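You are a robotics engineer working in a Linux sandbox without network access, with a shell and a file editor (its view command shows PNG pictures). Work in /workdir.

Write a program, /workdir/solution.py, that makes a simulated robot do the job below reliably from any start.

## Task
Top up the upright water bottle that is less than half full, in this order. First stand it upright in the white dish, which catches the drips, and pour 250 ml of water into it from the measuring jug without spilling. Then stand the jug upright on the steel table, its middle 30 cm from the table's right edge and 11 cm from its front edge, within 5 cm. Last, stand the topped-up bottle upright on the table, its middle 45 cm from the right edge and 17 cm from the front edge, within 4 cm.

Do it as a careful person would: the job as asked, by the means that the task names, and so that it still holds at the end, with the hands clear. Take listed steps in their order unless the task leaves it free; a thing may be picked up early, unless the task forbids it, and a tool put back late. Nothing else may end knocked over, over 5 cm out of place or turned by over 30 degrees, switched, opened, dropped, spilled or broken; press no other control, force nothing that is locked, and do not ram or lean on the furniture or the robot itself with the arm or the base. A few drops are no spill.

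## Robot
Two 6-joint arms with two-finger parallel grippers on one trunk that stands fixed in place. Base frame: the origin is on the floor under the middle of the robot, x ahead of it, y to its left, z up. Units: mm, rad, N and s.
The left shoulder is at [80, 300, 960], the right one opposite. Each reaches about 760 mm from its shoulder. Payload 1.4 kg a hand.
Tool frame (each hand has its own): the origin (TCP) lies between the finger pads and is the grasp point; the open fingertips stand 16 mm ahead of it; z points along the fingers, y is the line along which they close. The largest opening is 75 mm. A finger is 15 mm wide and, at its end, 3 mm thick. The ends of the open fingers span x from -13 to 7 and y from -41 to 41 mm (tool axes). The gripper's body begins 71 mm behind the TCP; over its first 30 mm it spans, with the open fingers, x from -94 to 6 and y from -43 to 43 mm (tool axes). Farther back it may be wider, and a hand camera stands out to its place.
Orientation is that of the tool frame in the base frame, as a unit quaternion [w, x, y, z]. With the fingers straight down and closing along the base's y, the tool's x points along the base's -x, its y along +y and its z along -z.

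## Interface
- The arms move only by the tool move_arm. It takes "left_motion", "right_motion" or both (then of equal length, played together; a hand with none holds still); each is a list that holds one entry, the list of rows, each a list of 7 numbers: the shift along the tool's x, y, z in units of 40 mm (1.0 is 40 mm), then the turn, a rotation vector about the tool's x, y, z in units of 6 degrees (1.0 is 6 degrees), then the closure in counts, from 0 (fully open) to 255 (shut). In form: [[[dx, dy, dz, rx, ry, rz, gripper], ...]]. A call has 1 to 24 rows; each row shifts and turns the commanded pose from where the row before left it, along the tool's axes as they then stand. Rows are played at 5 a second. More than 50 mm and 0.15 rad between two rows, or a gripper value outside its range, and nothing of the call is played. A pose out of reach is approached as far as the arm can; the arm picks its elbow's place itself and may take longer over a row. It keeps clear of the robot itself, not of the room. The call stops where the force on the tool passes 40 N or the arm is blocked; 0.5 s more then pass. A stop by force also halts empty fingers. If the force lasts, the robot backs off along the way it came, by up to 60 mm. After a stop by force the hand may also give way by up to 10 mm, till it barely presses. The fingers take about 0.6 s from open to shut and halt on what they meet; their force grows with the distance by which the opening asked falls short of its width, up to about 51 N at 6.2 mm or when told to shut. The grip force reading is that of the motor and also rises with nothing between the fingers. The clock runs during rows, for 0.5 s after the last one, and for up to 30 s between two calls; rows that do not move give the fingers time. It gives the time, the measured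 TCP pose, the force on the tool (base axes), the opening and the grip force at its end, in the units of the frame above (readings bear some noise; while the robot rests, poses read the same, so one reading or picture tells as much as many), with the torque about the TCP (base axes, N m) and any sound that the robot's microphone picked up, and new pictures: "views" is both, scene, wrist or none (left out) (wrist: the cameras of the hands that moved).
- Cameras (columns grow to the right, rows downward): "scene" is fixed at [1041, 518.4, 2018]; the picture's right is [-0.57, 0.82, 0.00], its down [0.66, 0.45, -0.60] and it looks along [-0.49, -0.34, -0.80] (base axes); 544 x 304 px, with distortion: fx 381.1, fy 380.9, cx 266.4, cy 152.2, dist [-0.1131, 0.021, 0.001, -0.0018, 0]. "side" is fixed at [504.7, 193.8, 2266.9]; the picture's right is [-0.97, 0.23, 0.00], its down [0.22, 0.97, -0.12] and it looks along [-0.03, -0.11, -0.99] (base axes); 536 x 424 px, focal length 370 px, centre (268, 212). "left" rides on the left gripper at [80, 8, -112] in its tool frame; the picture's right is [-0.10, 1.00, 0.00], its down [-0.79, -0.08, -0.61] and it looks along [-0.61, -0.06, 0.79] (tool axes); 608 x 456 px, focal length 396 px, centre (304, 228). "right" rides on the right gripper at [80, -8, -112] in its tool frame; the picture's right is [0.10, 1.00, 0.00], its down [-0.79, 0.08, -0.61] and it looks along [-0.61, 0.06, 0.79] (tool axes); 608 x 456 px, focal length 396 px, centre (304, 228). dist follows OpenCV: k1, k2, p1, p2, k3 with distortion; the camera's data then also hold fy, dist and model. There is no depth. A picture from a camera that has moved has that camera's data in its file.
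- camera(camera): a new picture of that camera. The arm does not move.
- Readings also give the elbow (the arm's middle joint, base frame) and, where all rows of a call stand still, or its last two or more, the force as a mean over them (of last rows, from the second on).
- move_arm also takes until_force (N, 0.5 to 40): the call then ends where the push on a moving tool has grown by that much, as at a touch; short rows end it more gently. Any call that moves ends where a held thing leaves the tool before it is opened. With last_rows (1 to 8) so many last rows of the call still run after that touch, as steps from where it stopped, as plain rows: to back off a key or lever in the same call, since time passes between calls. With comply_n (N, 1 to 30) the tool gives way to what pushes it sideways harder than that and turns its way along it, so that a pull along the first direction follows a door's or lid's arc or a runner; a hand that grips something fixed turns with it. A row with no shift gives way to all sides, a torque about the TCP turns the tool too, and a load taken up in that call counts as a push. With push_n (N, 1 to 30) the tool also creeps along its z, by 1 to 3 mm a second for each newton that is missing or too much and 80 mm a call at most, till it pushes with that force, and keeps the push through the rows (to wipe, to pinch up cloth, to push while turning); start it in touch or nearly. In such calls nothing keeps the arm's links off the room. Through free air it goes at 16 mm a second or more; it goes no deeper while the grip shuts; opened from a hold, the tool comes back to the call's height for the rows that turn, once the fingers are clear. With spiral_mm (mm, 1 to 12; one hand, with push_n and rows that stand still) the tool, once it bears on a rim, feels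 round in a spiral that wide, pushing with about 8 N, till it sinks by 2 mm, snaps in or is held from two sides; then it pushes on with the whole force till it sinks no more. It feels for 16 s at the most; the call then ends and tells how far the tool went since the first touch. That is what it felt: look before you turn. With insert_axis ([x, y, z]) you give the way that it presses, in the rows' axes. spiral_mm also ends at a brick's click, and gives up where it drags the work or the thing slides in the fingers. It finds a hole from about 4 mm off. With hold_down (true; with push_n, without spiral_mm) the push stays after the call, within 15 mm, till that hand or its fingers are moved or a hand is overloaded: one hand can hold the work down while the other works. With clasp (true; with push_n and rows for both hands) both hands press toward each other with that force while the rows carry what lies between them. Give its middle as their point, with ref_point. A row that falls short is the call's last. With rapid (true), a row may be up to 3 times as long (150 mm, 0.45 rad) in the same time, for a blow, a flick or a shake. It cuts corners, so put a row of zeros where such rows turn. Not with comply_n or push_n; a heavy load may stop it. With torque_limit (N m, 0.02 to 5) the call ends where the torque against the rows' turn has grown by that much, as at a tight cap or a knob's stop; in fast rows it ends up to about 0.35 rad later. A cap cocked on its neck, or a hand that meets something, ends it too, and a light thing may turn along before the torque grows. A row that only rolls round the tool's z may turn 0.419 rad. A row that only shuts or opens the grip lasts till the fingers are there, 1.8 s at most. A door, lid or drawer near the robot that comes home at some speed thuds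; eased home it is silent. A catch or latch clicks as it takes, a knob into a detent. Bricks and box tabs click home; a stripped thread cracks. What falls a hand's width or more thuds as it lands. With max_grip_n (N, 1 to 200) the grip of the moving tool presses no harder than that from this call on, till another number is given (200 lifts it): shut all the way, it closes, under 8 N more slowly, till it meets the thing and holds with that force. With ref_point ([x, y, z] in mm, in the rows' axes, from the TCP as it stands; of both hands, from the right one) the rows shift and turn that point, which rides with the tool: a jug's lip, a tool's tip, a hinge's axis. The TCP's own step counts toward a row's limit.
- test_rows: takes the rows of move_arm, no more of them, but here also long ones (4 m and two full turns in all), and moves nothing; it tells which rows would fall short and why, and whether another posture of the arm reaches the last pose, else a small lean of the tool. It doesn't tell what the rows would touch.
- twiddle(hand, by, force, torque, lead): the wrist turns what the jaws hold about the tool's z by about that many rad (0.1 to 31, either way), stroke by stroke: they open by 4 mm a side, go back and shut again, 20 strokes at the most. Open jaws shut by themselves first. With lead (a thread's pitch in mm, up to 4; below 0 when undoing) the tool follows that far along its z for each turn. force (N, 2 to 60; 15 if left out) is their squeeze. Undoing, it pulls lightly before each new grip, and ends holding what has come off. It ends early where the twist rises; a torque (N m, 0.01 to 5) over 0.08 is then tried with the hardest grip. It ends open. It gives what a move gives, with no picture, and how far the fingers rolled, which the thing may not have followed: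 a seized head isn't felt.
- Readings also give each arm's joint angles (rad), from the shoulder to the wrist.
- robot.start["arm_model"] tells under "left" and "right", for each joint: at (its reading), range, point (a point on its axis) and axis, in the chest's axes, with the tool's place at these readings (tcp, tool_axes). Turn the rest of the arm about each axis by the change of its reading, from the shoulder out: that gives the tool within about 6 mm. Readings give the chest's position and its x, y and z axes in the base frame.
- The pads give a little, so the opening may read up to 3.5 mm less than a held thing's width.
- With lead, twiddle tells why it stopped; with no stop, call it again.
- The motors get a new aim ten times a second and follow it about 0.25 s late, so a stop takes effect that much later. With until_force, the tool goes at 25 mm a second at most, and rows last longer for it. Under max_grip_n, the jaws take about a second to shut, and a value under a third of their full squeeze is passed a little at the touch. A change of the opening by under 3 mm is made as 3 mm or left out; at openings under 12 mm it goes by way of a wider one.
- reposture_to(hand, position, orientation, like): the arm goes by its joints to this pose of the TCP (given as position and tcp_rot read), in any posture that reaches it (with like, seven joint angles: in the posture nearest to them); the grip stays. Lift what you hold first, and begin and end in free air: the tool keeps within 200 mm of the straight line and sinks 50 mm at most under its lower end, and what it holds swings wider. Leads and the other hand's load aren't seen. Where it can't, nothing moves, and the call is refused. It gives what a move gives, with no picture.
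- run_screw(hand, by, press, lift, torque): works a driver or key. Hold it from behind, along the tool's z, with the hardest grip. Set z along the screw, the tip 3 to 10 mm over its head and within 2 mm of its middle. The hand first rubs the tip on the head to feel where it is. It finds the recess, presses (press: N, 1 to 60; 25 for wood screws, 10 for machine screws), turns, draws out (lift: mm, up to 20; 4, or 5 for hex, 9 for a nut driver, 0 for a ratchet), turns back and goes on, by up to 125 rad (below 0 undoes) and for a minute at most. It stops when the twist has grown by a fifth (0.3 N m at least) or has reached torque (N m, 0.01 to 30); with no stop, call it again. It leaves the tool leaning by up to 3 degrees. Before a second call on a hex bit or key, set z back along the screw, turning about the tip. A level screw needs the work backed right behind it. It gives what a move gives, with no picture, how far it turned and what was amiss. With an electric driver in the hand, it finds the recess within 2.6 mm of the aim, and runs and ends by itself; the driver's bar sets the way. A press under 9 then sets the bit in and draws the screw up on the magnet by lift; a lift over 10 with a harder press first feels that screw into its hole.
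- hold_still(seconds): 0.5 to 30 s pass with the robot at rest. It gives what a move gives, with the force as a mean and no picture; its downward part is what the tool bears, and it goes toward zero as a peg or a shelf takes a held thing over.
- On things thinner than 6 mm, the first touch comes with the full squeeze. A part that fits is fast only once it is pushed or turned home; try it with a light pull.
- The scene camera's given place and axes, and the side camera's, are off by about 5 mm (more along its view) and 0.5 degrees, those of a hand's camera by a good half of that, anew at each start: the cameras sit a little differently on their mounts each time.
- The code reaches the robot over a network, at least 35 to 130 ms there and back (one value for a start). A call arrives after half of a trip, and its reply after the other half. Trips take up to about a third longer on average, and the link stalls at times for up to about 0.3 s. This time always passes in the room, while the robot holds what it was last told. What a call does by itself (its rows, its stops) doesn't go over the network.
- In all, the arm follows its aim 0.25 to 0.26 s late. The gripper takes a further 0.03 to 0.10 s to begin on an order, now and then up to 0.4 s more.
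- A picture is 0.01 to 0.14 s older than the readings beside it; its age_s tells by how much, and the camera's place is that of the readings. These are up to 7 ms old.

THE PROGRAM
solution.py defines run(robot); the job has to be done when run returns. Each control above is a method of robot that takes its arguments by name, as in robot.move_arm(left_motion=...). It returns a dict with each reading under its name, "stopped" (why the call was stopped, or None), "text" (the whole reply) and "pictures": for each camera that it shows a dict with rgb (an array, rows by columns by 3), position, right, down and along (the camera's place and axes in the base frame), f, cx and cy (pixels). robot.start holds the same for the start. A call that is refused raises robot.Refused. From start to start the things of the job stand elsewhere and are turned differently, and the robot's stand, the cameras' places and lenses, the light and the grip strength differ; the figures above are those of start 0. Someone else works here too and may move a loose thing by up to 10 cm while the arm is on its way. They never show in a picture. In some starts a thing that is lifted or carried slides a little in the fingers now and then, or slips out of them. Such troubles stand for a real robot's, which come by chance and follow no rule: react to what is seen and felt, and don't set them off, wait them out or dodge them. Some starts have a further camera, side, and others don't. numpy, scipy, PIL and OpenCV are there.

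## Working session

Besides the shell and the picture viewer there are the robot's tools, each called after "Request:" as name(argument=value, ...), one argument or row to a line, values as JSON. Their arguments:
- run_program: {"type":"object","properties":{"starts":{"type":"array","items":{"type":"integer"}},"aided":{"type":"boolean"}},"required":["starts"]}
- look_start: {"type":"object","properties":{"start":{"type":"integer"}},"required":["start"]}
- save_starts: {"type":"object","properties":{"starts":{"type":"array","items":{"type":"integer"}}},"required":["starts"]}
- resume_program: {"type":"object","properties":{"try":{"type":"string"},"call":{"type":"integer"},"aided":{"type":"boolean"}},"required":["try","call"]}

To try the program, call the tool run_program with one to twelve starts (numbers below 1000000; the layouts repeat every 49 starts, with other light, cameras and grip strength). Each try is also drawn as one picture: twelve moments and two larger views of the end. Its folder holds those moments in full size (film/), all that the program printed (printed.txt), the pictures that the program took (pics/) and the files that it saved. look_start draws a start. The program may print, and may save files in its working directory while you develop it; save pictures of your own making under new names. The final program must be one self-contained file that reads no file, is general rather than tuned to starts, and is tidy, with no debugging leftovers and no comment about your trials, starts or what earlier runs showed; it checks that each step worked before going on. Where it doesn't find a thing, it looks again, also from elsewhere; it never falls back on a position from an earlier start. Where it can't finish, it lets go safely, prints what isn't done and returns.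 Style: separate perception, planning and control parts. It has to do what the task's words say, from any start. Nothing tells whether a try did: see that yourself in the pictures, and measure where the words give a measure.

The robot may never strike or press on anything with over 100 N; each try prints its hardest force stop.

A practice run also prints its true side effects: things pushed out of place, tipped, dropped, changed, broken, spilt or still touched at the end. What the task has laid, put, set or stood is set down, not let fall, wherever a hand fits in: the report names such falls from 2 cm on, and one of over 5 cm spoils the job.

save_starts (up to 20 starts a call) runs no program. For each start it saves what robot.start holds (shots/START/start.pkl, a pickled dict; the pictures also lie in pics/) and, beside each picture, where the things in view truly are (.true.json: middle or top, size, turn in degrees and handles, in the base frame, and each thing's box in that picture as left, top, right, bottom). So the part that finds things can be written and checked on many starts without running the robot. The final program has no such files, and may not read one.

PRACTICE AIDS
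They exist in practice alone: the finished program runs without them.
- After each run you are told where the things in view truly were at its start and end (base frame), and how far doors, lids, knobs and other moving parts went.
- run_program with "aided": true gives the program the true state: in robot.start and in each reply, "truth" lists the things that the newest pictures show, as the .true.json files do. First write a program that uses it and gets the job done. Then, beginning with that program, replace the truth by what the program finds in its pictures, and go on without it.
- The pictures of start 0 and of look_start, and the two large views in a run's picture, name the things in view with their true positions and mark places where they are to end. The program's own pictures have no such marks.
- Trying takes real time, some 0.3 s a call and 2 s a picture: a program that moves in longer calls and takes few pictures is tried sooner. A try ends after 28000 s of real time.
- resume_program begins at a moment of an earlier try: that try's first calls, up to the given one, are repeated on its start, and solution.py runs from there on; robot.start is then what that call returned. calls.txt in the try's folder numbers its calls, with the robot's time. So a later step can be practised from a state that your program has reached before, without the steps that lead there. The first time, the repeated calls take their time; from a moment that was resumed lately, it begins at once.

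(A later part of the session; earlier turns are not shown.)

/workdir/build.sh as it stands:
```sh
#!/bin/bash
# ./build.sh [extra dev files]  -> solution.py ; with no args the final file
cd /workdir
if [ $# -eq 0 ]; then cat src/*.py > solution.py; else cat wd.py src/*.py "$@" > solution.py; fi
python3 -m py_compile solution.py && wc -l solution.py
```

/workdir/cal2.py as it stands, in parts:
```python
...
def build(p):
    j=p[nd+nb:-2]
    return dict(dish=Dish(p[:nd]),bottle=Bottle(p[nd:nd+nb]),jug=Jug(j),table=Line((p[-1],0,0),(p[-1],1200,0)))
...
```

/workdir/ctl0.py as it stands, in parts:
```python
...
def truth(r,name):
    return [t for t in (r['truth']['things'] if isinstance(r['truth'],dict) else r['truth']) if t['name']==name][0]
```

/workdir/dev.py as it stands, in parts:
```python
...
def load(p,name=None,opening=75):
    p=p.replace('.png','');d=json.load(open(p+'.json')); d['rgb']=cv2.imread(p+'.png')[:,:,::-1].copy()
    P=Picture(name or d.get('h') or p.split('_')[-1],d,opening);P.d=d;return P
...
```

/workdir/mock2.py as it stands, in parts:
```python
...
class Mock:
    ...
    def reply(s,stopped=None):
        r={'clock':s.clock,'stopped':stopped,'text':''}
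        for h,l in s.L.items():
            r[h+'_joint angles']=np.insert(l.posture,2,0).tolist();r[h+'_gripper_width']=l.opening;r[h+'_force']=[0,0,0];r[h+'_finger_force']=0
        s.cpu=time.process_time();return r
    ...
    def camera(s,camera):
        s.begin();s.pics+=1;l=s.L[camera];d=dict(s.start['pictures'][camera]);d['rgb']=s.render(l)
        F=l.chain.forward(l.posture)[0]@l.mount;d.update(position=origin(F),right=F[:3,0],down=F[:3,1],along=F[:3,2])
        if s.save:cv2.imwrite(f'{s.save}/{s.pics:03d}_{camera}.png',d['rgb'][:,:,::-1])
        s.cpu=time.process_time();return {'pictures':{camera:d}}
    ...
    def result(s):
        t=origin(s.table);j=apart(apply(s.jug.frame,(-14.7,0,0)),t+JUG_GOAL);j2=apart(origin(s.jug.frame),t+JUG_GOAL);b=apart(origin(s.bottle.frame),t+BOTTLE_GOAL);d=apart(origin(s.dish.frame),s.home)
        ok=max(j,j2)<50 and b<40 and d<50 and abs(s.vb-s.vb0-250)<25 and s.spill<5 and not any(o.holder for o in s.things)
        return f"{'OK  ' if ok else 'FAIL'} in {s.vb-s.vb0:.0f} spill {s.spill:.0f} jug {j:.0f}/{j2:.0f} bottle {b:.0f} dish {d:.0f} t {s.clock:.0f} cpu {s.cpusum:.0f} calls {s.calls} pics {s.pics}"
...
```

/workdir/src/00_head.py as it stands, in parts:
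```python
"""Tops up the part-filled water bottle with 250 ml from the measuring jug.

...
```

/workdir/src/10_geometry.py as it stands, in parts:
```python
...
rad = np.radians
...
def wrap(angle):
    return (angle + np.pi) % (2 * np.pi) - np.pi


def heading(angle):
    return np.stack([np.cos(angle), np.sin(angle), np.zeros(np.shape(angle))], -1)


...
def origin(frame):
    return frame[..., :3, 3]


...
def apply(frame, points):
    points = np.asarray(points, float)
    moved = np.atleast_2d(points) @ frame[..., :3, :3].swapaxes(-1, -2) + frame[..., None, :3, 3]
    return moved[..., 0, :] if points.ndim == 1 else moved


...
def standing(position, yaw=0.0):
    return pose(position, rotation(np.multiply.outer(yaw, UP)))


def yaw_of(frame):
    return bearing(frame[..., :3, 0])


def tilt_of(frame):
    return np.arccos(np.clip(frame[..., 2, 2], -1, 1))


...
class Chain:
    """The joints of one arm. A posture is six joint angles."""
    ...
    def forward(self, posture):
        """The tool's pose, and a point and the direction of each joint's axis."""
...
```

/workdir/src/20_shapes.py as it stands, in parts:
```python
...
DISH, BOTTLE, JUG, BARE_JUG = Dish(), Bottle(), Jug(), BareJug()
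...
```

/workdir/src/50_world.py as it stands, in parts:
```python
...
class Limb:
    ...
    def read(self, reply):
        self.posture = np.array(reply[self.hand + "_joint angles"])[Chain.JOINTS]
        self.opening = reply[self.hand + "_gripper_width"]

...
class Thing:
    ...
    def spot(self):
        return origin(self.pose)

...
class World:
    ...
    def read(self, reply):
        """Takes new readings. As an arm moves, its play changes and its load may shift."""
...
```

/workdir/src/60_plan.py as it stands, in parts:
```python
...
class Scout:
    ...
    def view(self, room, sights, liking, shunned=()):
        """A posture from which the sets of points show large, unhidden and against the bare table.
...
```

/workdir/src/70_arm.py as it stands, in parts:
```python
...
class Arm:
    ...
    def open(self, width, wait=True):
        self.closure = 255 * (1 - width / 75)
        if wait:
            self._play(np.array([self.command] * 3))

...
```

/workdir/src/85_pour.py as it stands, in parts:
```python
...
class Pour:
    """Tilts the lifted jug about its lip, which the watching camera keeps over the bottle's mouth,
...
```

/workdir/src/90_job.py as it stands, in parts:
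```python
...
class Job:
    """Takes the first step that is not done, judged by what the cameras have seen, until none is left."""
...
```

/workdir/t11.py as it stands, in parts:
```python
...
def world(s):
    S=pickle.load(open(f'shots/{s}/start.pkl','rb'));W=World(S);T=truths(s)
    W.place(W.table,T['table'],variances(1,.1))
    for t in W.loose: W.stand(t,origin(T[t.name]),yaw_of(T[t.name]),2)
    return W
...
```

```bash
cd /workdir
cat > wd.py <<'E'
import signal
def _timeout(*_): raise SystemExit('watchdog')
signal.signal(signal.SIGALRM,_timeout); signal.alarm(7800)
E
cat > devlog.py <<'E'

# ---- dev logging
import pickle as _pk,time as _tm,traceback as _tb,sys as _sys
np.set_printoptions(precision=1,suppress=True,linewidth=200)
def _true(ths):
    T={}
    for t in ths or []:
        n=t['name']
        if n=='measuring jug':T['jug']=(np.array(t['centre'])+14.7*heading(rad(t['yaw']+180)),t['yaw']+180,t.get('tilt'))
        if n=='part-filled water bottle':T['bottle']=(np.array(t['centre']),0,t.get('tilt'))
        if n=='dish':T['dish']=(np.array(t.get('top',t.get('centre'))),t.get('yaw',0),t.get('tilt'))
    return T
class Recorder:
    def __init__(s,robot):
        s.robot,s.start,s.Refused,s.n,s.t0=robot,robot.start,robot.Refused,0,_tm.time();s.f=open('rec.pkl','wb');s.log=open('log.txt','w');s.job=None;s.truth={};s.pending=None
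        _pk.dump(robot.start,s.f)
    def say(s,*a):
        print(f'{s.n:3d} {s.job.world.clock if s.job else 0:6.1f} {_tm.time()-s.t0:5.0f}s',*a,file=s.log,flush=True)
    def flush(s):
        if s.pending is None or not s.job:return
        w=s.job.world;hand,n,where=s.pending;s.pending=None;g=s.job.gauge
        _pk.dump(('est',n,hand,dict(cam=w.limbs[hand].camera(),poses={t.name:t.pose for t in [w.table,*w.loose] if t.found},bare=w.jug.shape is BARE_JUG,level=g.level,where=where,clock=w.clock)),s.f);s.f.flush()
        out=[]
        for t in w.loose:
            if t.found:
                c=apply(t.pose,(0,0,{'jug':72,'bottle':117,'dish':41}[t.name]));e=''
                if t.name in s.truth:
                    p,y,tl=s.truth[t.name];e=f' err{(c-p).round()}'+(f' dyaw{np.degrees(wrap(yaw_of(t.pose)-rad(y))):.0f}' if t.name=='jug' else '')+(f' tilt{np.degrees(tilt_of(t.pose)):.0f}/{tl}' if t.holder else '')
                out.append(f"{t.name}{'' if t.sure else '?'}{'*' if t.holder else ''}{t.spot.round()}{e}")
        s.say('  pic',hand[0],where,' '.join(out),f'lv{g.level}')
    def __getattr__(s,name):
        def call(**kw):
            s.flush();s.n+=1
            try:r=getattr(s.robot,name)(**kw)
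            except s.Refused as e:
                s.n-=1;_pk.dump(('refused',s.n,name,kw,str(e)),s.f);s.say('REFUSED',name,e);raise
            lean={k:({h:{a:b for a,b in d.items() if a!='rgb'} for h,d in v.items()} if k=='pictures' and v else v) for k,v in r.items()}
            _pk.dump(('call',s.n,name,kw,lean),s.f);s.f.flush()
            if name=='camera':
                s.truth=_true(r.get('truth'));s.pending=(kw['camera'],s.n,'<'.join(f.name for f in _tb.extract_stack()[-3:-7:-1]))
            elif s.job:
                h=kw.get('hand') or ('left' if 'left_motion' in kw else 'right');rows=len(kw[h+'_motion'][0]) if h+'_motion' in kw else 'rep'
                l=s.job.world.limbs[h];a=s.job.hands.arms[l];q=np.array(r[h+'_joint angles'])[Chain.JOINTS]
                miss=origin(l.chain.forward(q)[0])-origin(l.chain.forward(a.goal)[0])
                snd=[x for x in r.get('text','').split('\n') if 'sound' in x.lower() or 'hear' in x.lower()]
                s.say(' ',h[0],rows,'<'.join(f.name for f in _tb.extract_stack()[-4:-8:-1]),f"miss{miss.round()} dq{np.degrees(q-a.goal)} w{r[h+'_gripper_width']} g{r[h+'_finger_force']} F{np.round(r[h+'_force'])} W{l.weight:.1f} lead{l.lead:.0f}",r['stopped'] or '',*snd)
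            return r
        return call
def _trace(R,cls,names):
    for n in names.split():
        def g(self,*a,_f=getattr(cls,n),_n=n,**k):
            R.flush();R.say(_n.upper())
            try:return _f(self,*a,**k)
            except Exception as e:
                R.flush();R.say('RAISED',repr(e),'<'.join(f.name for f in _tb.extract_tb(e.__traceback__)[::-1]));raise
        setattr(cls,n,g)
def run(robot):
    R=Recorder(robot);R.job=job=Job(R)
    _trace(R,Job,'find_table find_things stand_bottle_in_dish stand_bottle_on_table draw_dish turn_jug take_jug pour stand_jug free_hands');_trace(R,Pour,'_stream _pause')
    def absorb(limb,thing,fit,_f=job.world.absorb):
        R.say(f'     fit {thing.name} {fit.score:.2f} sh{fit.share:.2f} su{fit.surprise:.1f}');_f(limb,thing,fit)
    job.world.absorb=absorb
    def look(self,_f=Pour._look):
        m=_f(self);R.say(f'   POUR tilt {np.degrees(self.tilt):.1f}/{np.degrees(tilt_of(self.jug.pose)):.1f} dry {np.degrees(self.dry_tilt):.0f} water {self.water:.0f} poured {self.gauge.poured:.0f} lip',standing((0,0,0),-self.azimuth)[:3,:3]@(apply(self.jug.pose,JUG.LIP)-apply(self.bottle.pose,BOTTLE.MOUTH)));return m
    Pour._look=look
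    try:
        job.run()
        if EXTRA:
            R.say('EXTRA');w=job.world;l=w.limbs['right']
            job.hands.view(l,[apply(w.jug.pose,JUG.skin)],lambda e:((e[:,2]-1090)/60)**2);job.lookout.look(l,[w.jug])
    except Exception:_tb.print_exc(limit=-4,file=_sys.stdout)
    finally:R.flush();R.say('END');print(f'clock {job.world.clock:.0f} real {_tm.time()-R.t0:.0f}')
EXTRA=True
E
cat > t28.py <<'E'
from mock2 import *
M=Mock(int(sys.argv[1]));os.makedirs('/tmp/mock',exist_ok=True);os.chdir('/tmp/mock')
exec(open('/workdir/devlog.py').read());run(M);print(M.result())
E
export OMP_NUM_THREADS=1 OPENBLAS_NUM_THREADS=1; timeout 200 python3 t28.py 1; cut -c1-210 /tmp/mock/log.txt | sed -n '30,135p'; python3 -c "
import json;L=json.load(open('/workdir/runs/015_start14/log.json'));print([t for t in L[-1]['truth'] if t['name'] in ('measuring jug','dish')])"
```

```text
Done: poured 250 ml.
clock 219 real 30
OK   in 249 spill 0 jug 4/11 bottle 18 dish 32 t 219 cpu 29 calls 222 pics 73
 13   24.4     8s   r 7 travel<go<watch<take miss[-2.  2.  3.] dq[ 0.3 -0.5 -0.4  1.1  1.1  1.2] w75.0 g0 F[0 0 0] W0.0 lead0 
 14   27.9     8s   l 11 travel<go<take<take_bottle miss[-3.  2.  3.] dq[ 0.3 -0.5 -0.5  1.1  1.1 -1.1] w75.0 g0 F[0 0 0] W0.0 lead0 
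 15   30.7     8s      fit bottle 0.70 sh0.91 su0.7
 15   30.7     8s      fit table 0.71 sh0.21 su0.4
 15   30.7     8s   pic r look<_make_sure<take<take_bottle dish[605.  60. 890.] bottle[662. 178. 890.] jug[ 745. -178.  890.] lv74.0
 16   30.7     8s      fit bottle 0.69 sh0.35 su0.4
 16   30.7     8s   pic l glance<_make_sure<take<take_bottle dish[605.  60. 890.] bottle[661. 178. 890.] jug[ 744. -178.  890.] lv74.0
 17   30.7     8s   l 6 move<take<take_bottle<stand_bottle_in_dish miss[ 0.  0. -2.] dq[ 0.1 -0.1  0.8 -0.8  0.3 -0.3] w75.0 g0 F[0 0 0] W0.0 lead3 
 18   33.1     9s      fit bottle 0.75 sh0.67 su0.2
 18   33.1     9s      fit table 0.71 sh0.21 su0.1
 18   33.1     9s   pic r look<_make_sure<take<take_bottle dish[605.  60. 890.] bottle[661. 178. 890.] jug[ 744. -178.  890.] lv74.0
 19   33.1     9s      fit bottle 0.73 sh0.42 su0.9
 19   33.1     9s   pic l glance<_make_sure<take<take_bottle dish[604.  60. 890.] bottle[660. 178. 890.] jug[ 743. -178.  890.] lv74.0
 20   33.1     9s   l 1 move<take<take_bottle<stand_bottle_in_dish miss[ 1. -0. -1.] dq[ 0.   0.3 -0.2 -0.1  0.1 -0.1] w75.0 g0 F[0 0 0] W0.0 lead3 
 21   34.4     9s   l 5 take<take_bottle<stand_bottle_in_dish<g miss[ 1. -0. -1.] dq[ 0.   0.3 -0.2 -0.1  0.1 -0.1] w24 g0 F[0 0 0] W0.0 lead3 
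 22   36.0     9s   l 3 lift<take_bottle<stand_bottle_in_dish<g miss[ 2. -0.  1.] dq[ 0.   0.3 -0.2 -0.5  0.1 -0.1] w24 g0 F[0 0 0] W2.3 lead27 
 23   37.2     9s   l 5 move<lift<take_bottle<stand_bottle_in_dish miss[ 2. -0.  4.] dq[-0.  -0.   0.3 -1.3  0.1 -0.1] w24 g0 F[0 0 0] W2.3 lead27 
 24   38.8     9s      fit bottle 0.75 sh0.81 su0.4
 24   38.8     9s      fit table 0.71 sh0.21 su0.1
 24   38.8     9s   pic r look<check<lift<take_bottle dish[604.  60. 890.] bottle*[664. 179. 954.] jug[ 743. -178.  890.] lv74.0
 25   38.8     9s   l 9 move<lead<carry<hover miss[ 6.  4. -2.] dq[-0.7  0.7 -0.2 -0.9  0.1  2.1] w24 g0 F[0 0 0] W2.3 lead26 
 26   41.7     9s   l 1 settle<carry<hover<lower_into_dish miss[3. 0. 1.] dq[-0.2  0.4 -0.2 -0.7  0.   0.7] w24 g0 F[0 0 0] W2.3 lead28 
 27   42.5     9s      fit dish 0.59 sh0.86 su0.9
 27   42.5    10s      fit bottle 0.73 sh0.81 su0.7
 27   42.5    10s      fit table 0.71 sh0.21 su0.0
 27   42.5    10s   pic r look<check<hover<lower_into_dish dish[604.  60. 890.] bottle*[608.  60. 957.] jug[ 743. -178.  890.] lv74.0
 28   42.5    10s   l 4 move<lead<lower_into_dish<stand_bottle_in_dish miss[-1.  1. -5.] dq[-0.2  0.4 -0.5  1.4 -0.5  0.4] w24 g0 F[0 0 0] W2.3 lead28 
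 28   44.7    10s DRAW_DISH
 29   44.7    10s   l 15 move<lead<draw_dish<g miss[-2. -3.  9.] dq[-0.1 -0.8  0.8 -1.7 -1.9 -1.8] w24 g0 F[0 0 0] W2.3 lead34 
 30   48.3    10s      fit dish 0.54 sh0.62 su0.7
 30   48.3    10s      fit bottle 0.73 sh0.57 su0.2
 30   48.3    10s      fit table 0.71 sh0.21 su0.0
 30   48.3    10s   pic r look<check<draw_dish<g dish[596. -37. 890.] bottle*[596. -57. 913.] jug[ 742. -177.  890.] lv74.0
 31   48.3    10s   l 3 move<lead<put<set_down miss[-1. -6.  4.] dq[ 0.6  0.1 -0.1 -1.   0.4 -0.4] w24 g0 F[0 0 0] W2.3 lead34 
 32   50.3    10s   l 3 move<lead<put<set_down miss[-3. -5. -0.] dq[ 0.6  0.1 -0.2  0.3  0.4 -0.4] w24 g0 F[0 0 0] W2.3 lead34 
 33   51.5    11s   l 3 let_go<put<set_down<leave_in_dish miss[-2. -2. -2.] dq[ 0.3  0.1 -0.   0.3  0.4 -0.4] w24 g0 F[0 0 0] W0.0 lead0 
 34   52.7    11s   l 2 let_go<put<set_down<leave_in_dish miss[-2. -2. -2.] dq[ 0.3  0.1 -0.   0.3  0.4 -0.4] w75.0 g0 F[0 0 0] W0.0 lead0 
 35   53.6    11s   l 6 move<let_go<put<set_down miss[ 0. -0. -5.] dq[ 0.3  0.4 -0.4  1.1  1.1 -0.2] w75.0 g0 F[0 0 0] W0.0 lead0 
 36   55.4    11s      fit dish 0.52 sh0.64 su0.3
 36   55.4    11s      fit bottle 0.69 sh0.77 su0.3
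 36   55.4    11s      fit table 0.71 sh0.21 su0.0
 36   55.4    11s   pic r look<set_down<leave_in_dish<stand_bottle_in_dish dish[597. -37. 890.] bottle[596. -37. 894.] jug[ 742. -177.  890.] lv74.0
 36   55.4    11s TURN_JUG
 37   55.4    12s   l 15 travel<go<watch<take miss[ 0. -0.  4.] dq[ 0.3 -0.5  0.5 -1.2  1.1  1.1] w75.0 g0 F[0 0 0] W0.0 lead0 
 38   60.7    12s   r 16 travel<go<take<turn_jug miss[-2. -0. -3.] dq[-0.3 -0.5  0.6  1.1 -1.1  1.1] w42.00000000000001 g0 F[0 0 0] W0.0 lead0 
 39   64.8    13s      fit jug 0.62 sh1.00 su1.0
 39   64.8    13s      fit table 0.60 sh0.23 su0.4
 39   64.8    13s   pic l look<_make_sure<take<turn_jug dish[596. -37. 890.] bottle[596. -37. 894.] jug[ 742. -178.  890.] lv74.0
 40   64.8    13s      fit jug 0.60 sh0.32 su2.2
 40   64.8    13s   pic r glance<_make_sure<take<turn_jug dish[596. -36. 890.] bottle[596. -36. 894.] jug[ 742. -177.  890.] lv74.0
 41   64.8    13s   r 5 move<take<turn_jug<g miss[ 2.  0. -4.] dq[-0.1  0.8 -0.8  0.3 -0.3  0.3] w42.00000000000001 g0 F[0 0 0] W0.0 lead3 
 42   67.2    13s      fit jug 0.59 sh0.88 su0.6
 42   67.2    13s      fit table 0.59 sh0.18 su0.2
 42   67.2    13s   pic l look<_make_sure<take<turn_jug dish[596. -36. 890.] bottle[596. -36. 894.] jug[ 742. -177.  890.] lv74.0
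 43   67.2    14s      fit jug 0.62 sh0.44 su1.1
 43   67.2    14s   pic r glance<_make_sure<take<turn_jug dish[596. -36. 890.] bottle[596. -36. 894.] jug[ 742. -177.  890.] lv74.0
 44   67.2    14s   r 1 move<take<turn_jug<g miss[ 1.  0. -1.] dq[-0.   0.2 -0.2  0.1 -0.1  0.1] w42.00000000000001 g0 F[0 0 0] W0.0 lead5 
 45   68.8    14s   r 5 take<turn_jug<g<run miss[ -3.  -1. -22.] dq[-0.   0.8  0.8  1.8 -0.1 -0.9] w2 g0 F[0 0 0] W0.0 lead5 
 46   70.4    14s   r 4 turn_jug<g<run<run miss[-1. -1. -7.] dq[-0.   0.2  0.7 -0.1 -0.1 -0.9] w2 g0 F[0 0 0] W3.0 lead49 
 47   71.8    14s   r 6 move<lead<turn_jug<g miss[ 2. -1.  3.] dq[-0.   0.2 -0.3 -1.  -0.1 -2.1] w2 g0 F[0 0 0] W3.0 lead42 
 48   73.6    14s   r 4 let_go<turn_jug<g<run miss[ -6.  -3. -21.] dq[-0.   0.9  0.6  2.3 -0.1 -2. ] w2 g0 F[0 0 0] W0.0 lead0 
 49   74.9    14s   r 2 let_go<turn_jug<g<run miss[ -3.  -2. -12.] dq[-0.   0.4  0.5  1.1 -0.1 -1.1] w42.00000000000001 g0 F[0 0 0] W0.0 lead0 
 50   75.9    14s   r 5 move<let_go<turn_jug<g miss[ 0. -0.  5.] dq[ 0.  -0.5  0.5 -1.2 -0.  -1.1] w42.00000000000001 g0 F[0 0 0] W0.0 lead0 
 51   77.5    14s      fit jug 0.60 sh0.95 su0.8
 51   77.5    14s      fit table 0.53 sh0.25 su0.2
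 51   77.5    14s   pic l look<turn_jug<g<run dish[596. -37. 890.] bottle[595. -37. 894.] jug[ 692. -186.  890.] lv74.0
 51   77.5    14s TAKE_JUG
 52   77.5    14s   l 4 travel<go<watch<take miss[ 7.  4. -3.] dq[-0.3  0.4  0.5 -1.2  1.1 -1.2] w75.0 g0 F[0 0 0] W0.0 lead0 
 53   79.8    15s   r 9 travel<go<take<take_jug miss[-0.  1.  4.] dq[ 0.3 -0.5 -0.4  1.1  1.1  1.1] w42.00000000000001 g0 F[0 0 0] W0.0 lead0 
 54   82.6    15s      fit jug 0.60 sh0.97 su0.5
 54   82.6    15s      fit table 0.59 sh0.22 su0.2
 54   82.6    15s   pic l look<_make_sure<take<take_jug dish[596. -37. 890.] bottle[595. -37. 894.] jug[ 692. -186.  890.] lv74.0
 55   82.6    15s      fit jug 0.72 sh0.48 su0.7
 55   82.6    15s   pic r glance<_make_sure<take<take_jug dish[596. -37. 890.] bottle[595. -37. 894.] jug[ 691. -186.  890.] lv74.0
 56   82.6    15s   r 7 move<take<take_jug<g miss[-1. -2.  3.] dq[-0.6 -0.1  0.8 -2.  -1.9 -0.7] w42.00000000000001 g0 F[0 0 0] W0.0 lead3 
 57   85.3    16s      fit jug 0.61 sh0.93 su0.4
 57   85.3    16s      fit table 0.65 sh0.06 su0.1
 57   85.3    16s   pic l look<_make_sure<take<take_jug dish[596. -37. 890.] bottle[595. -37. 894.] jug[ 691. -186.  890.] lv74.0
 58   85.3    16s      fit jug 0.69 sh0.33 su0.7
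 58   85.3    16s   pic r glance<_make_sure<take<take_jug dish[596. -37. 890.] bottle[595. -37. 894.] jug[ 691. -186.  890.] lv74.0
 59   85.3    16s   r 2 move<take<take_jug<g miss[ 1. -1.  1.] dq[-0.2  0.1  0.  -0.6 -0.6 -0.7] w42.00000000000001 g0 F[0 0 0] W0.0 lead5 
 60   87.1    16s   r 5 take<take_jug<g<run miss[ 1. -1.  1.] dq[-0.2  0.1  0.  -0.6 -0.6 -0.7] w10 g0 F[0 0 0] W0.0 lead5 
 61   88.7    16s   r rep lift<take_jug<g<run miss[ 1. -1.  3.] dq[-0.2  0.1 -0.2 -0.6 -0.6 -0.7] w10 g0 F[0 0 0] W6.7 lead74 
 62   89.6    16s   r rep lift<take_jug<g<run miss[ 1. -1.  4.] dq[-0.2  0.1 -0.3 -0.6 -0.6 -0.6] w10 g0 F[0 0 0] W6.7 lead74 
 63   90.5    16s   r rep lift<take_jug<g<run miss[ 1. -1.  5.] dq[-0.2  0.  -0.4 -0.6 -0.6 -0.4] w10 g0 F[0 0 0] W6.7 lead74 
 64   91.4    16s   r rep lift<take_jug<g<run miss[ 2. -1.  7.] dq[-0.2 -0.1 -0.4 -0.6 -0.6 -0.3] w10 g0 F[0 0 0] W6.7 lead74 
 65   92.3    16s   r rep move<lift<take_jug<g miss[  1.  -1. -27.] dq[-0.2  1.6  3.  -4.  -0.5 -0.4] w10 g0 F[0 0 0] W6.7 lead74 
 66   93.1    16s   r rep move<lift<take_jug<g miss[  0.  -2. -18.] dq[-0.2  1.2  0.4  0.  -0.3 -0.4] w10 g0 F[0 0 0] W6.7 lead74 
 67   94.0    16s   r rep lift<take_jug<g<run miss[ 0. -2. -9.] dq[-0.2  0.7  0.1  0.  -0.3 -0.4] w10 g0 F[0 0 0] W7.8 lead87 
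 68   94.9    16s   r rep lift<take_jug<g<run miss[ 1. -2. -6.] dq[-0.2  0.6 -0.   0.  -0.3 -0.4] w10 g0 F[0 0 0] W8.2 lead92 
 69   95.8    16s      fit jug 0.62 sh0.93 su0.7
 69   95.8    16s      fit table 0.56 sh0.15 su0.1
 69   95.8    16s   pic l look<check<lift<take_jug dish[595. -37. 890.] bottle[595. -37. 894.] jug*[ 687. -189.  910.] lv74.0
 69   95.8    16s POUR
 70   95.8    17s   l rep travel<go<watch<_watch miss[ 1. -0. -4.] dq[ 0.3  0.5 -0.5  1.1  1.1 -1.1] w75.0 g0 F[0 0 0] W0.0 lead0 
 71   97.9    17s      fit bottle 0.73 sh0.82 su0.7
 71   97.9    17s      fit jug 0.78 sh0.30 su0.5
 71   97.9    17s      fit table 0.65 sh0.27 su0.4
 71   97.9    17s   pic l look<check<_check_bottle<_approach dish[595. -37. 890.] bottle[594. -38. 894.] jug*[ 687. -189.  910.] lv74.0
 72   97.9    18s   r rep move<lead<carry<_approach miss[  65.  -31. -118.] dq[ -7.3  18.7  -4.4 -12.9 -13.9  13.5] w10 g0 F[0 0 0] W8.2 lead97 
 73   99.4    18s   r rep move<lead<carry<_approach miss[  57.  -27. -100.] dq[ -6.4  15.6  -2.8 -11.9 -12.2  11.7] w10 g0 F[0 0 0] W8.2 lead97 
 74  100.3    18s   r rep move<lead<carry<_approach miss[ 49. -23. -82.] dq[ -5.5  12.6  -1.6 -10.5 -10.5   9.9] w10 g0 F[0 0 0] W8.2 lead97 
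 75  101.2    18s   r rep move<lead<carry<_approach miss[ 40. -19. -64.] dq[-4.6  9.8 -0.8 -8.9 -8.6  8.1] w10 g0 F[0 0 0] W8.2 lead97 
 76  102.1    18s   r rep move<lead<carry<_approach miss[ 31. -14. -46.] dq[-3.6  7.2 -0.3 -7.2 -6.7  6.3] w10 g0 F[0 0 0] W8.2 lead97 
 77  103.0    18s   r rep move<lead<carry<_approach miss[ 22.  -9. -28.] dq[-2.5  4.8 -0.2 -5.4 -4.8  4.4] w10 g0 F[0 0 0] W8.2 lead97 
 78  103.9    18s   r rep move<lead<carry<_approach miss[ 13.  -4. -13.] dq[-1.4  2.6 -0.2 -3.4 -2.8  2.6] w10 g0 F[0 0 0] W8.2 lead97 
[{'name': 'dish', 'top': [559.0, -16.0, 894.0], 'size': [74.0, 74.0], 'yaw': -151.0}, {'name': 'measuring jug', 'centre': [595.0, -119.0, 1180.0], 'size': [173.0, 120.0, 145.0], 'yaw': -74.0, 'tilt': 56, 'foot_top_z': [1066.0, 1293.0], 'handles': [[606.0, -156.0, 1250.0]]}]
```

```bash
cd /workdir && sed -i "s/'dish':41}/'dish':4}/" devlog.py && cp -r src /tmp/src_b1 && ./build.sh devlog.py
```

```text
2240 solution.py
```

Request:
run_program(
  starts=[1,5,6,14,21,23,28,35],
  aided=true,
)

```text
start 1: the program ran to its end; ended at 245 s after 210 calls; force stops 0; side effects: none; picture: runs/017_start1/film.png
truly, at the start (base frame, mm): part-filled water bottle middle [651.0, 177.0, 1007.0], turned -153.0 degrees; dish top [595.0, 60.0, 894.0], turned -90.0 degrees; measuring jug middle [742.0, -191.0, 962.0], turned -58.0 degrees; filling table apron top [635.0, 170.0, 890.0], turned -90.0 degrees; white plastic dish middle [595.0, 60.0, 910.0], turned -90.0 degrees; pump switch middle [684.0, -469.0, 1179.0], turned to -0.0 degrees (shut 0.0, open 90.0); sediment filter bowl middle [714.0, -577.0, 756.0], turned -90.0 degrees
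truly, at the end (base frame, mm): part-filled water bottle middle [682.0, -28.0, 1007.0], turned -167.0 degrees; dish top [589.0, 27.0, 894.0], turned -89.0 degrees; measuring jug middle [641.0, -194.0, 962.0], turned -68.0 degrees; filling table apron top [635.0, 170.0, 890.0], turned -90.0 degrees; pump switch middle [684.0, -469.0, 1179.0], turned to -0.0 degrees (shut 0.0, open 90.0); white plastic dish middle [589.0, 27.0, 910.0], turned -89.0 degrees; plastic bottle middle [895.0, 125.0, 963.0], turned -107.0 degrees; water bottle middle [963.0, -392.0, 957.0], turned -8.0 degrees; bottle cap middle [946.0, -264.0, 847.0], turned -90.0 degrees; water bottle middle [966.0, -459.0, 1007.0], turned 145.0 degrees; sediment filter bowl middle [714.0, -577.0, 756.0], turned -90.0 degrees; bottle cap middle [945.0, -228.0, 847.0], turned -90.0 degrees; plastic bottle middle [980.0, 265.0, 1032.0], turned -97.0 degrees
truly, parts that move: pump switch turns from 0 (shut) to 90 (open) degrees: -0 at the start, -0 to -0 on the way, -0 at the end; right filling tap turns from 0 (shut) to 90 (open) degrees: 90 at the start, 90 to 90 on the way, 90 at the end
Setback: the bottle is not where it was
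Done: poured 239 ml.
clock 245 real 2098

start 5: the program ran to its end; ended at 603 s after 606 calls; force stops 0; side effects: none; picture: runs/017_start5/film.png
truly, at the start (base frame, mm): part-filled water bottle middle [595.0, 133.0, 1007.0], turned 118.0 degrees; dish top [586.0, -54.0, 894.0], turned 179.0 degrees; measuring jug middle [560.0, -245.0, 962.0], turned 50.0 degrees; filling table apron top [535.0, 120.0, 890.0], turned -90.0 degrees; white plastic dish middle [586.0, -54.0, 910.0], turned 179.0 degrees
truly, at the end (base frame, mm): part-filled water bottle middle [587.0, -53.0, 1011.0], turned 106.0 degrees; dish top [586.0, -54.0, 894.0], turned 179.0 degrees; measuring jug middle [634.0, -241.0, 962.0], turned -69.0 degrees; filling table apron top [535.0, 120.0, 890.0], turned -90.0 degrees; pump switch middle [584.0, -519.0, 1179.0], turned to -0.0 degrees (shut 0.0, open 90.0); white plastic dish middle [586.0, -54.0, 910.0], turned 179.0 degrees; bottle cap middle [846.0, -314.0, 847.0], turned -90.0 degrees; water bottle middle [863.0, -442.0, 957.0], turned -8.0 degrees; bottle cap middle [845.0, -278.0, 847.0], turned -90.0 degrees; bottle cap middle [846.0, -244.0, 847.0], turned -90.0 degrees; water bottle middle [866.0, -509.0, 1007.0], turned 145.0 degrees; plastic bottle middle [876.0, -167.0, 900.0], turned -105.0 degrees; bottle cap middle [876.0, -291.0, 847.0], turned -90.0 degrees; bottle cap middle [881.0, -257.0, 847.0], turned -90.0 degrees; water bottle middle [928.0, -376.0, 957.0], turned -133.0 degrees; sediment filter bowl middle [614.0, -627.0, 756.0], turned -90.0 degrees
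truly, parts that move: pump switch turns from 0 (shut) to 90 (open) degrees: -0 at the start, -0 to -0 on the way, -0 at the end; right filling tap turns from 0 (shut) to 90 (open) degrees: 90 at the start, 90 to 90 on the way, 90 at the end
Setback: the level in the bottle doesn't rise
Setback: the level in the bottle doesn't rise
Setback: the right arm stopped: stopped in row 3 (right hand): the arm was blocked; the commanded pose is now the measured one
Setback: the right arm stopped: stopped in row 2 (right hand): the arm was blocked; the commanded pose is now the measured one
Setback: the level in the bottle doesn't rise
Setback: the right arm stopped: stopped in row 3 (right hand): the arm was blocked; the commanded pose is now the measured one
Setback: the right arm stopped: stopped in row 10 (right hand): the arm was blocked; the commanded pose is now the measured one
Setback: the level in the bottle doesn't rise
Setback: the right arm stopped: stopped in row 3 (right hand): the arm was blocked (hand on something outside); the commanded pose is now the measured one
Setback: the right arm stopped: stopped in row 1 (right hand): the held thing left the tool; the commanded pose is now the measured one
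Setback: the level in the bottle doesn't rise
Not done: the pouring (0 ml are in); standing the jug at its place; standing the bottle at its place
clock 603 real 3227

start 6: the program ran to its end; ended at 778 s after 832 calls; force stops 0; side effects: dish was pushed out of place; picture: runs/017_start6/film.png
truly, at the start (base frame, mm): part-filled water bottle middle [706.0, 164.0, 1007.0], turned -64.0 degrees; dish top [685.0, 37.0, 894.0], turned -2.0 degrees; measuring jug middle [679.0, -208.0, 962.0], turned 122.0 degrees; filling table apron top [635.0, 170.0, 890.0], turned -90.0 degrees; white plastic dish middle [685.0, 37.0, 910.0], turned -2.0 degrees; pump switch middle [684.0, -469.0, 1179.0], turned to -0.0 degrees (shut 0.0, open 90.0); sediment filter bowl middle [714.0, -577.0, 756.0], turned -90.0 degrees
truly, at the end (base frame, mm): part-filled water bottle middle [586.0, -5.0, 1011.0], turned -75.0 degrees; dish top [601.0, 0.0, 894.0], turned 6.0 degrees; measuring jug middle [639.0, -184.0, 962.0], turned -68.0 degrees; filling table apron top [635.0, 170.0, 890.0], turned -90.0 degrees; pump switch middle [684.0, -469.0, 1179.0], turned to -0.0 degrees (shut 0.0, open 90.0); white plastic dish middle [601.0, 0.0, 910.0], turned 6.0 degrees; water bottle middle [963.0, -392.0, 957.0], turned -8.0 degrees; bottle cap middle [946.0, -264.0, 847.0], turned -90.0 degrees; bottle cap middle [945.0, -228.0, 847.0], turned -90.0 degrees; water bottle middle [966.0, -459.0, 1007.0], turned 145.0 degrees; sediment filter bowl middle [714.0, -577.0, 756.0], turned -90.0 degrees; bottle cap middle [946.0, -194.0, 847.0], turned -90.0 degrees
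truly, parts that move: pump switch turns from 0 (shut) to 90 (open) degrees: -0 at the start, -0 to -0 on the way, -0 at the end; right filling tap turns from 0 (shut) to 90 (open) degrees: 90 at the start, 90 to 90 on the way, 90 at the end
Setback: the bottle has been moved
Setback: the level in the bottle doesn't rise
Setback: the level in the bottle doesn't rise
Setback: the level in the bottle doesn't rise
Setback: the level in the bottle doesn't rise
Setback: the level in the bottle doesn't rise
Setback: the level in the bottle doesn't rise
Setback: the level in the bottle doesn't rise
Setback: the level in the bottle doesn't rise
Not done: the pouring (20 ml are in); standing the jug at its place; standing the bottle at its place; putting the dish back
clock 778 real 7685

start 14: the program crashed; ended at 734 s after 796 calls; force stops 0; side effects: jug is still touched; picture: runs/017_start14/film.png
truly, at the start (base frame, mm): part-filled water bottle middle [584.0, 134.0, 1007.0], turned 167.0 degrees; dish top [559.0, -16.0, 894.0], turned -151.0 degrees; measuring jug middle [636.0, -260.0, 962.0], turned -56.0 degrees; white plastic dish middle [559.0, -16.0, 910.0], turned -151.0 degrees; pump switch middle [634.0, -519.0, 1179.0], turned to -0.0 degrees (shut 0.0, open 90.0); sediment filter bowl middle [664.0, -627.0, 756.0], turned -90.0 degrees
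truly, at the end (base frame, mm): part-filled water bottle middle [562.0, -18.0, 1011.0], turned 151.0 degrees; dish top [559.0, -16.0, 894.0], turned -151.0 degrees; measuring jug middle [607.0, -173.0, 1062.0], turned -72.0 degrees; filling table apron top [585.0, 120.0, 890.0], turned -90.0 degrees; white plastic dish middle [559.0, -16.0, 910.0], turned -151.0 degrees; pump switch middle [634.0, -519.0, 1179.0], turned to -0.0 degrees (shut 0.0, open 90.0); plastic bottle middle [926.0, -167.0, 900.0], turned -105.0 degrees; bottle cap middle [895.0, -278.0, 847.0], turned -90.0 degrees; bottle cap middle [896.0, -244.0, 847.0], turned -90.0 degrees; bottle cap middle [896.0, -314.0, 847.0], turned -90.0 degrees; plastic bottle middle [906.0, -44.0, 957.0], turned 100.0 degrees; water bottle middle [913.0, -442.0, 957.0], turned -8.0 degrees; bottle cap middle [931.0, -257.0, 847.0], turned -90.0 degrees; plastic bottle middle [896.0, 11.0, 922.0], turned -109.0 degrees; bottle cap middle [926.0, -291.0, 847.0], turned -90.0 degrees; plastic bottle middle [845.0, 75.0, 963.0], turned -107.0 degrees
truly, parts that move: pump switch turns from 0 (shut) to 90 (open) degrees: -0 at the start, -0 to -0 on the way, -0 at the end; right filling tap turns from 0 (shut) to 90 (open) degrees: 90 at the start, 90 to 90 on the way, 90 at the end
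Setback: the level in the bottle doesn't rise
Setback: the level in the bottle doesn't rise
Setback: the level in the bottle doesn't rise
Setback: the level in the bottle doesn't rise
Setback: the level in the bottle doesn't rise
Setback: the level in the bottle doesn't rise
Setback: the level in the bottle doesn't rise
Setback: the level in the bottle doesn't rise
clock 733 real 7800
watchdog

start 21: the program ran to its end; ended at 560 s after 546 calls; force stops 0; side effects: spilled 30 ml or g; something was spilt; picture: runs/017_start21/film.png
truly, at the start (base frame, mm): part-filled water bottle middle [541.0, 88.0, 1007.0], turned 112.0 degrees; dish top [553.0, -40.0, 894.0], turned -86.0 degrees; measuring jug middle [527.0, -339.0, 962.0], turned -64.0 degrees; filling table apron top [535.0, 70.0, 890.0], turned -90.0 degrees; white plastic dish middle [553.0, -40.0, 910.0], turned -86.0 degrees
truly, at the end (base frame, mm): part-filled water bottle middle [554.0, -36.0, 1011.0], turned 103.0 degrees; dish top [553.0, -40.0, 894.0], turned -86.0 degrees; measuring jug middle [532.0, -277.0, 962.0], turned -162.0 degrees; filling table apron top [535.0, 70.0, 890.0], turned -90.0 degrees; white plastic dish middle [553.0, -40.0, 910.0], turned -86.0 degrees; pump switch middle [584.0, -569.0, 1179.0], turned to -0.0 degrees (shut 0.0, open 90.0); plastic bottle middle [795.0, 25.0, 963.0], turned -107.0 degrees
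truly, parts that move: pump switch turns from 0 (shut) to 90 (open) degrees: -0 at the start, -0 to -0 on the way, -0 at the end; left filling tap turns from 0 (shut) to 90 (open) degrees: 0 at the start, 0 to 0 on the way, 0 at the end; right filling tap turns from 0 (shut) to 90 (open) degrees: 90 at the start, 90 to 90 on the way, 90 at the end
Setback: the level in the bottle doesn't rise
Setback: the right arm stopped: stopped in row 3 (right hand): the arm was blocked; the commanded pose is now the measured one
Setback: the level in the bottle doesn't rise
Setback: the right arm stopped: stopped in row 3 (right hand): the arm was blocked; the commanded pose is now the measured one
Setback: the level in the bottle doesn't rise
Setback: the right arm stopped: stopped in row 5 (right hand): the arm was blocked; the commanded pose is now the measured one
Setback: the right arm stopped: stopped in row 3 (right hand): the held thing left the tool; the commanded pose is now the measured one
Setback: the right arm stopped: stopped in row 3 (right hand): the arm was blocked; the commanded pose is now the measured one
Setback: the right arm stopped: stopped in row 3 (right hand): the arm was blocked; the commanded pose is now the measured one
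Setback: the right arm stopped: stopped in row 7 (right hand): the arm was blocked; the commanded pose is now the measured one
Setback: the right arm stopped: stopped in row 17 (right hand): the arm was blocked; the commanded pose is now the measured one
Setback: the right arm stopped: stopped in row 7 (right hand): the arm was blocked; the commanded pose is now the measured one
Setback: the right arm stopped: stopped in row 7 (right hand): the arm was blocked; the commanded pose is now the measured one
Setback: the right arm stopped: stopped in row 18 (right hand): the held thing left the tool; the commanded pose is now the measured one
Not done: standing the jug at its place; standing the bottle at its place
clock 560 real 4943

start 23: the program ran to its end; ended at 742 s after 809 calls; force stops 0; side effects: dish was pushed out of place; picture: runs/017_start23/film.png
truly, at the start (base frame, mm): part-filled water bottle middle [677.0, 189.0, 1007.0], turned -60.0 degrees; dish top [534.0, 140.0, 894.0], turned -56.0 degrees; measuring jug middle [567.0, -149.0, 962.0], turned -81.0 degrees; filling table apron top [585.0, 170.0, 890.0], turned -90.0 degrees; white plastic dish middle [534.0, 140.0, 910.0], turned -56.0 degrees; sediment filter bowl middle [664.0, -577.0, 756.0], turned -90.0 degrees; pump switch middle [634.0, -469.0, 1179.0], turned to -0.0 degrees (shut 0.0, open 90.0)
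truly, at the end (base frame, mm): part-filled water bottle middle [539.0, 48.0, 1011.0], turned -68.0 degrees; dish top [537.0, 48.0, 894.0], turned -45.0 degrees; measuring jug middle [607.0, -126.0, 962.0], turned -65.0 degrees; filling table apron top [585.0, 170.0, 890.0], turned -90.0 degrees; white plastic dish middle [537.0, 48.0, 910.0], turned -45.0 degrees; pump switch middle [634.0, -469.0, 1179.0], turned to -0.0 degrees (shut 0.0, open 90.0); bottle cap middle [895.0, -228.0, 847.0], turned -90.0 degrees; bottle cap middle [896.0, -264.0, 847.0], turned -90.0 degrees; bottle cap middle [896.0, -194.0, 847.0], turned -90.0 degrees; plastic bottle middle [926.0, -117.0, 900.0], turned -105.0 degrees; water bottle middle [913.0, -392.0, 957.0], turned -8.0 degrees; bottle cap middle [926.0, -241.0, 847.0], turned -90.0 degrees
truly, parts that move: pump switch turns from 0 (shut) to 90 (open) degrees: -0 at the start, -0 to -0 on the way, -0 at the end; right filling tap turns from 0 (shut) to 90 (open) degrees: 90 at the start, 90 to 90 on the way, 90 at the end
Setback: the bottle has been moved
Setback: the level in the bottle doesn't rise
Setback: the level in the bottle doesn't rise
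Setback: the level in the bottle doesn't rise
Setback: the level in the bottle doesn't rise
Setback: the level in the bottle doesn't rise
Setback: the level in the bottle doesn't rise
Setback: the level in the bottle doesn't rise
Setback: the level in the bottle doesn't rise
Not done: the pouring (0 ml are in); standing the jug at its place; standing the bottle at its place; putting the dish back
clock 742 real 7072

start 28: the program ran to its end; ended at 499 s after 328 calls; force stops 0; side effects: dish tipped; dish was pushed out of place; picture: runs/017_start28/film.png
truly, at the start (base frame, mm): part-filled water bottle middle [664.0, 81.0, 1007.0], turned -47.0 degrees; dish top [672.0, -63.0, 894.0], turned 159.0 degrees; measuring jug middle [596.0, -278.0, 962.0], turned 120.0 degrees; filling table apron top [635.0, 70.0, 890.0], turned -90.0 degrees; white plastic dish middle [672.0, -63.0, 910.0], turned 159.0 degrees
truly, at the end (base frame, mm): part-filled water bottle middle [654.0, -172.0, 1014.0], turned -52.0 degrees; dish top [665.0, -105.0, 941.0], turned 171.0 degrees; measuring jug middle [633.0, -282.0, 962.0], turned -85.0 degrees; filling table apron top [635.0, 70.0, 890.0], turned -90.0 degrees; pump switch middle [684.0, -569.0, 1179.0], turned to -0.0 degrees (shut 0.0, open 90.0); white plastic dish middle [665.0, -121.0, 944.0], turned 171.0 degrees
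truly, parts that move: pump switch turns from 0 (shut) to 90 (open) degrees: -0 at the start, -0 to -0 on the way, -0 at the end; right filling tap turns from 0 (shut) to 90 (open) degrees: 90 at the start, 90 to 90 on the way, 90 at the end
Setback: the bottle is not to be seen
Setback: the bottle is not to be seen
Setback: the bottle is not to be seen
Setback: the bottle is not to be seen
Setback: the bottle is not to be seen
Setback: the bottle is not to be seen
Setback: the bottle is not to be seen
Setback: the bottle is not to be seen
Setback: the bottle is not to be seen
Not done: standing the bottle at its place
clock 498 real 4567

start 35: the program ran to its end; ended at 640 s after 617 calls; force stops 0; side effects: none; picture: runs/017_start35/film.png
truly, at the start (base frame, mm): part-filled water bottle middle [600.0, 132.0, 1007.0], turned 180.0 degrees; dish top [524.0, -2.0, 894.0], turned 81.0 degrees; measuring jug middle [620.0, -182.0, 962.0], turned -103.0 degrees; filling table apron top [585.0, 120.0, 890.0], turned -90.0 degrees; white plastic dish middle [524.0, -2.0, 910.0], turned 81.0 degrees; pump switch middle [634.0, -519.0, 1179.0], turned to -0.0 degrees (shut 0.0, open 90.0); sediment filter bowl middle [664.0, -627.0, 756.0], turned -90.0 degrees
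truly, at the end (base frame, mm): part-filled water bottle middle [525.0, -6.0, 1011.0], turned 168.0 degrees; dish top [524.0, -2.0, 894.0], turned 81.0 degrees; measuring jug middle [588.0, -155.0, 962.0], turned -56.0 degrees; pump switch middle [634.0, -519.0, 1179.0], turned to -0.0 degrees (shut 0.0, open 90.0); white plastic dish middle [524.0, -2.0, 910.0], turned 81.0 degrees; plastic bottle middle [926.0, -167.0, 900.0], turned -105.0 degrees; bottle cap middle [895.0, -278.0, 847.0], turned -90.0 degrees; bottle cap middle [896.0, -244.0, 847.0], turned -90.0 degrees; water bottle middle [913.0, -442.0, 957.0], turned -8.0 degrees
truly, parts that move: pump switch turns from 0 (shut) to 90 (open) degrees: -0 at the start, -0 to -0 on the way, -0 at the end
Setback: the level in the bottle doesn't rise
Setback: the right arm stopped: stopped in row 3 (right hand): the arm was blocked; the commanded pose is now the measured one
Setback: the level in the bottle doesn't rise
Setback: the right arm stopped: stopped in row 3 (right hand): the arm was blocked; the commanded pose is now the measured one
Setback: the level in the bottle doesn't rise
Setback: the right arm stopped: stopped in row 6 (right hand): the arm was blocked; the commanded pose is now the measured one
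Setback: the right arm stopped: stopped in row 2 (right hand): the held thing left the tool; the commanded pose is now the measured one
Setback: the right arm stopped: stopped in row 3 (right hand): the arm was blocked; the commanded pose is now the measured one
Setback: the right arm stopped: stopped in row 2 (right hand): the held thing left the tool; the commanded pose is now the measured one
Setback: the right arm stopped: stopped in row 3 (right hand): the arm was blocked; the commanded pose is now the measured one
Setback: the right arm stopped: stopped in row 3 (right hand): the arm was blocked; the commanded pose is now the measured one
Not done: the pouring (215 ml are in); standing the jug at its place; standing the bottle at its place
clock 640 real 6345
```

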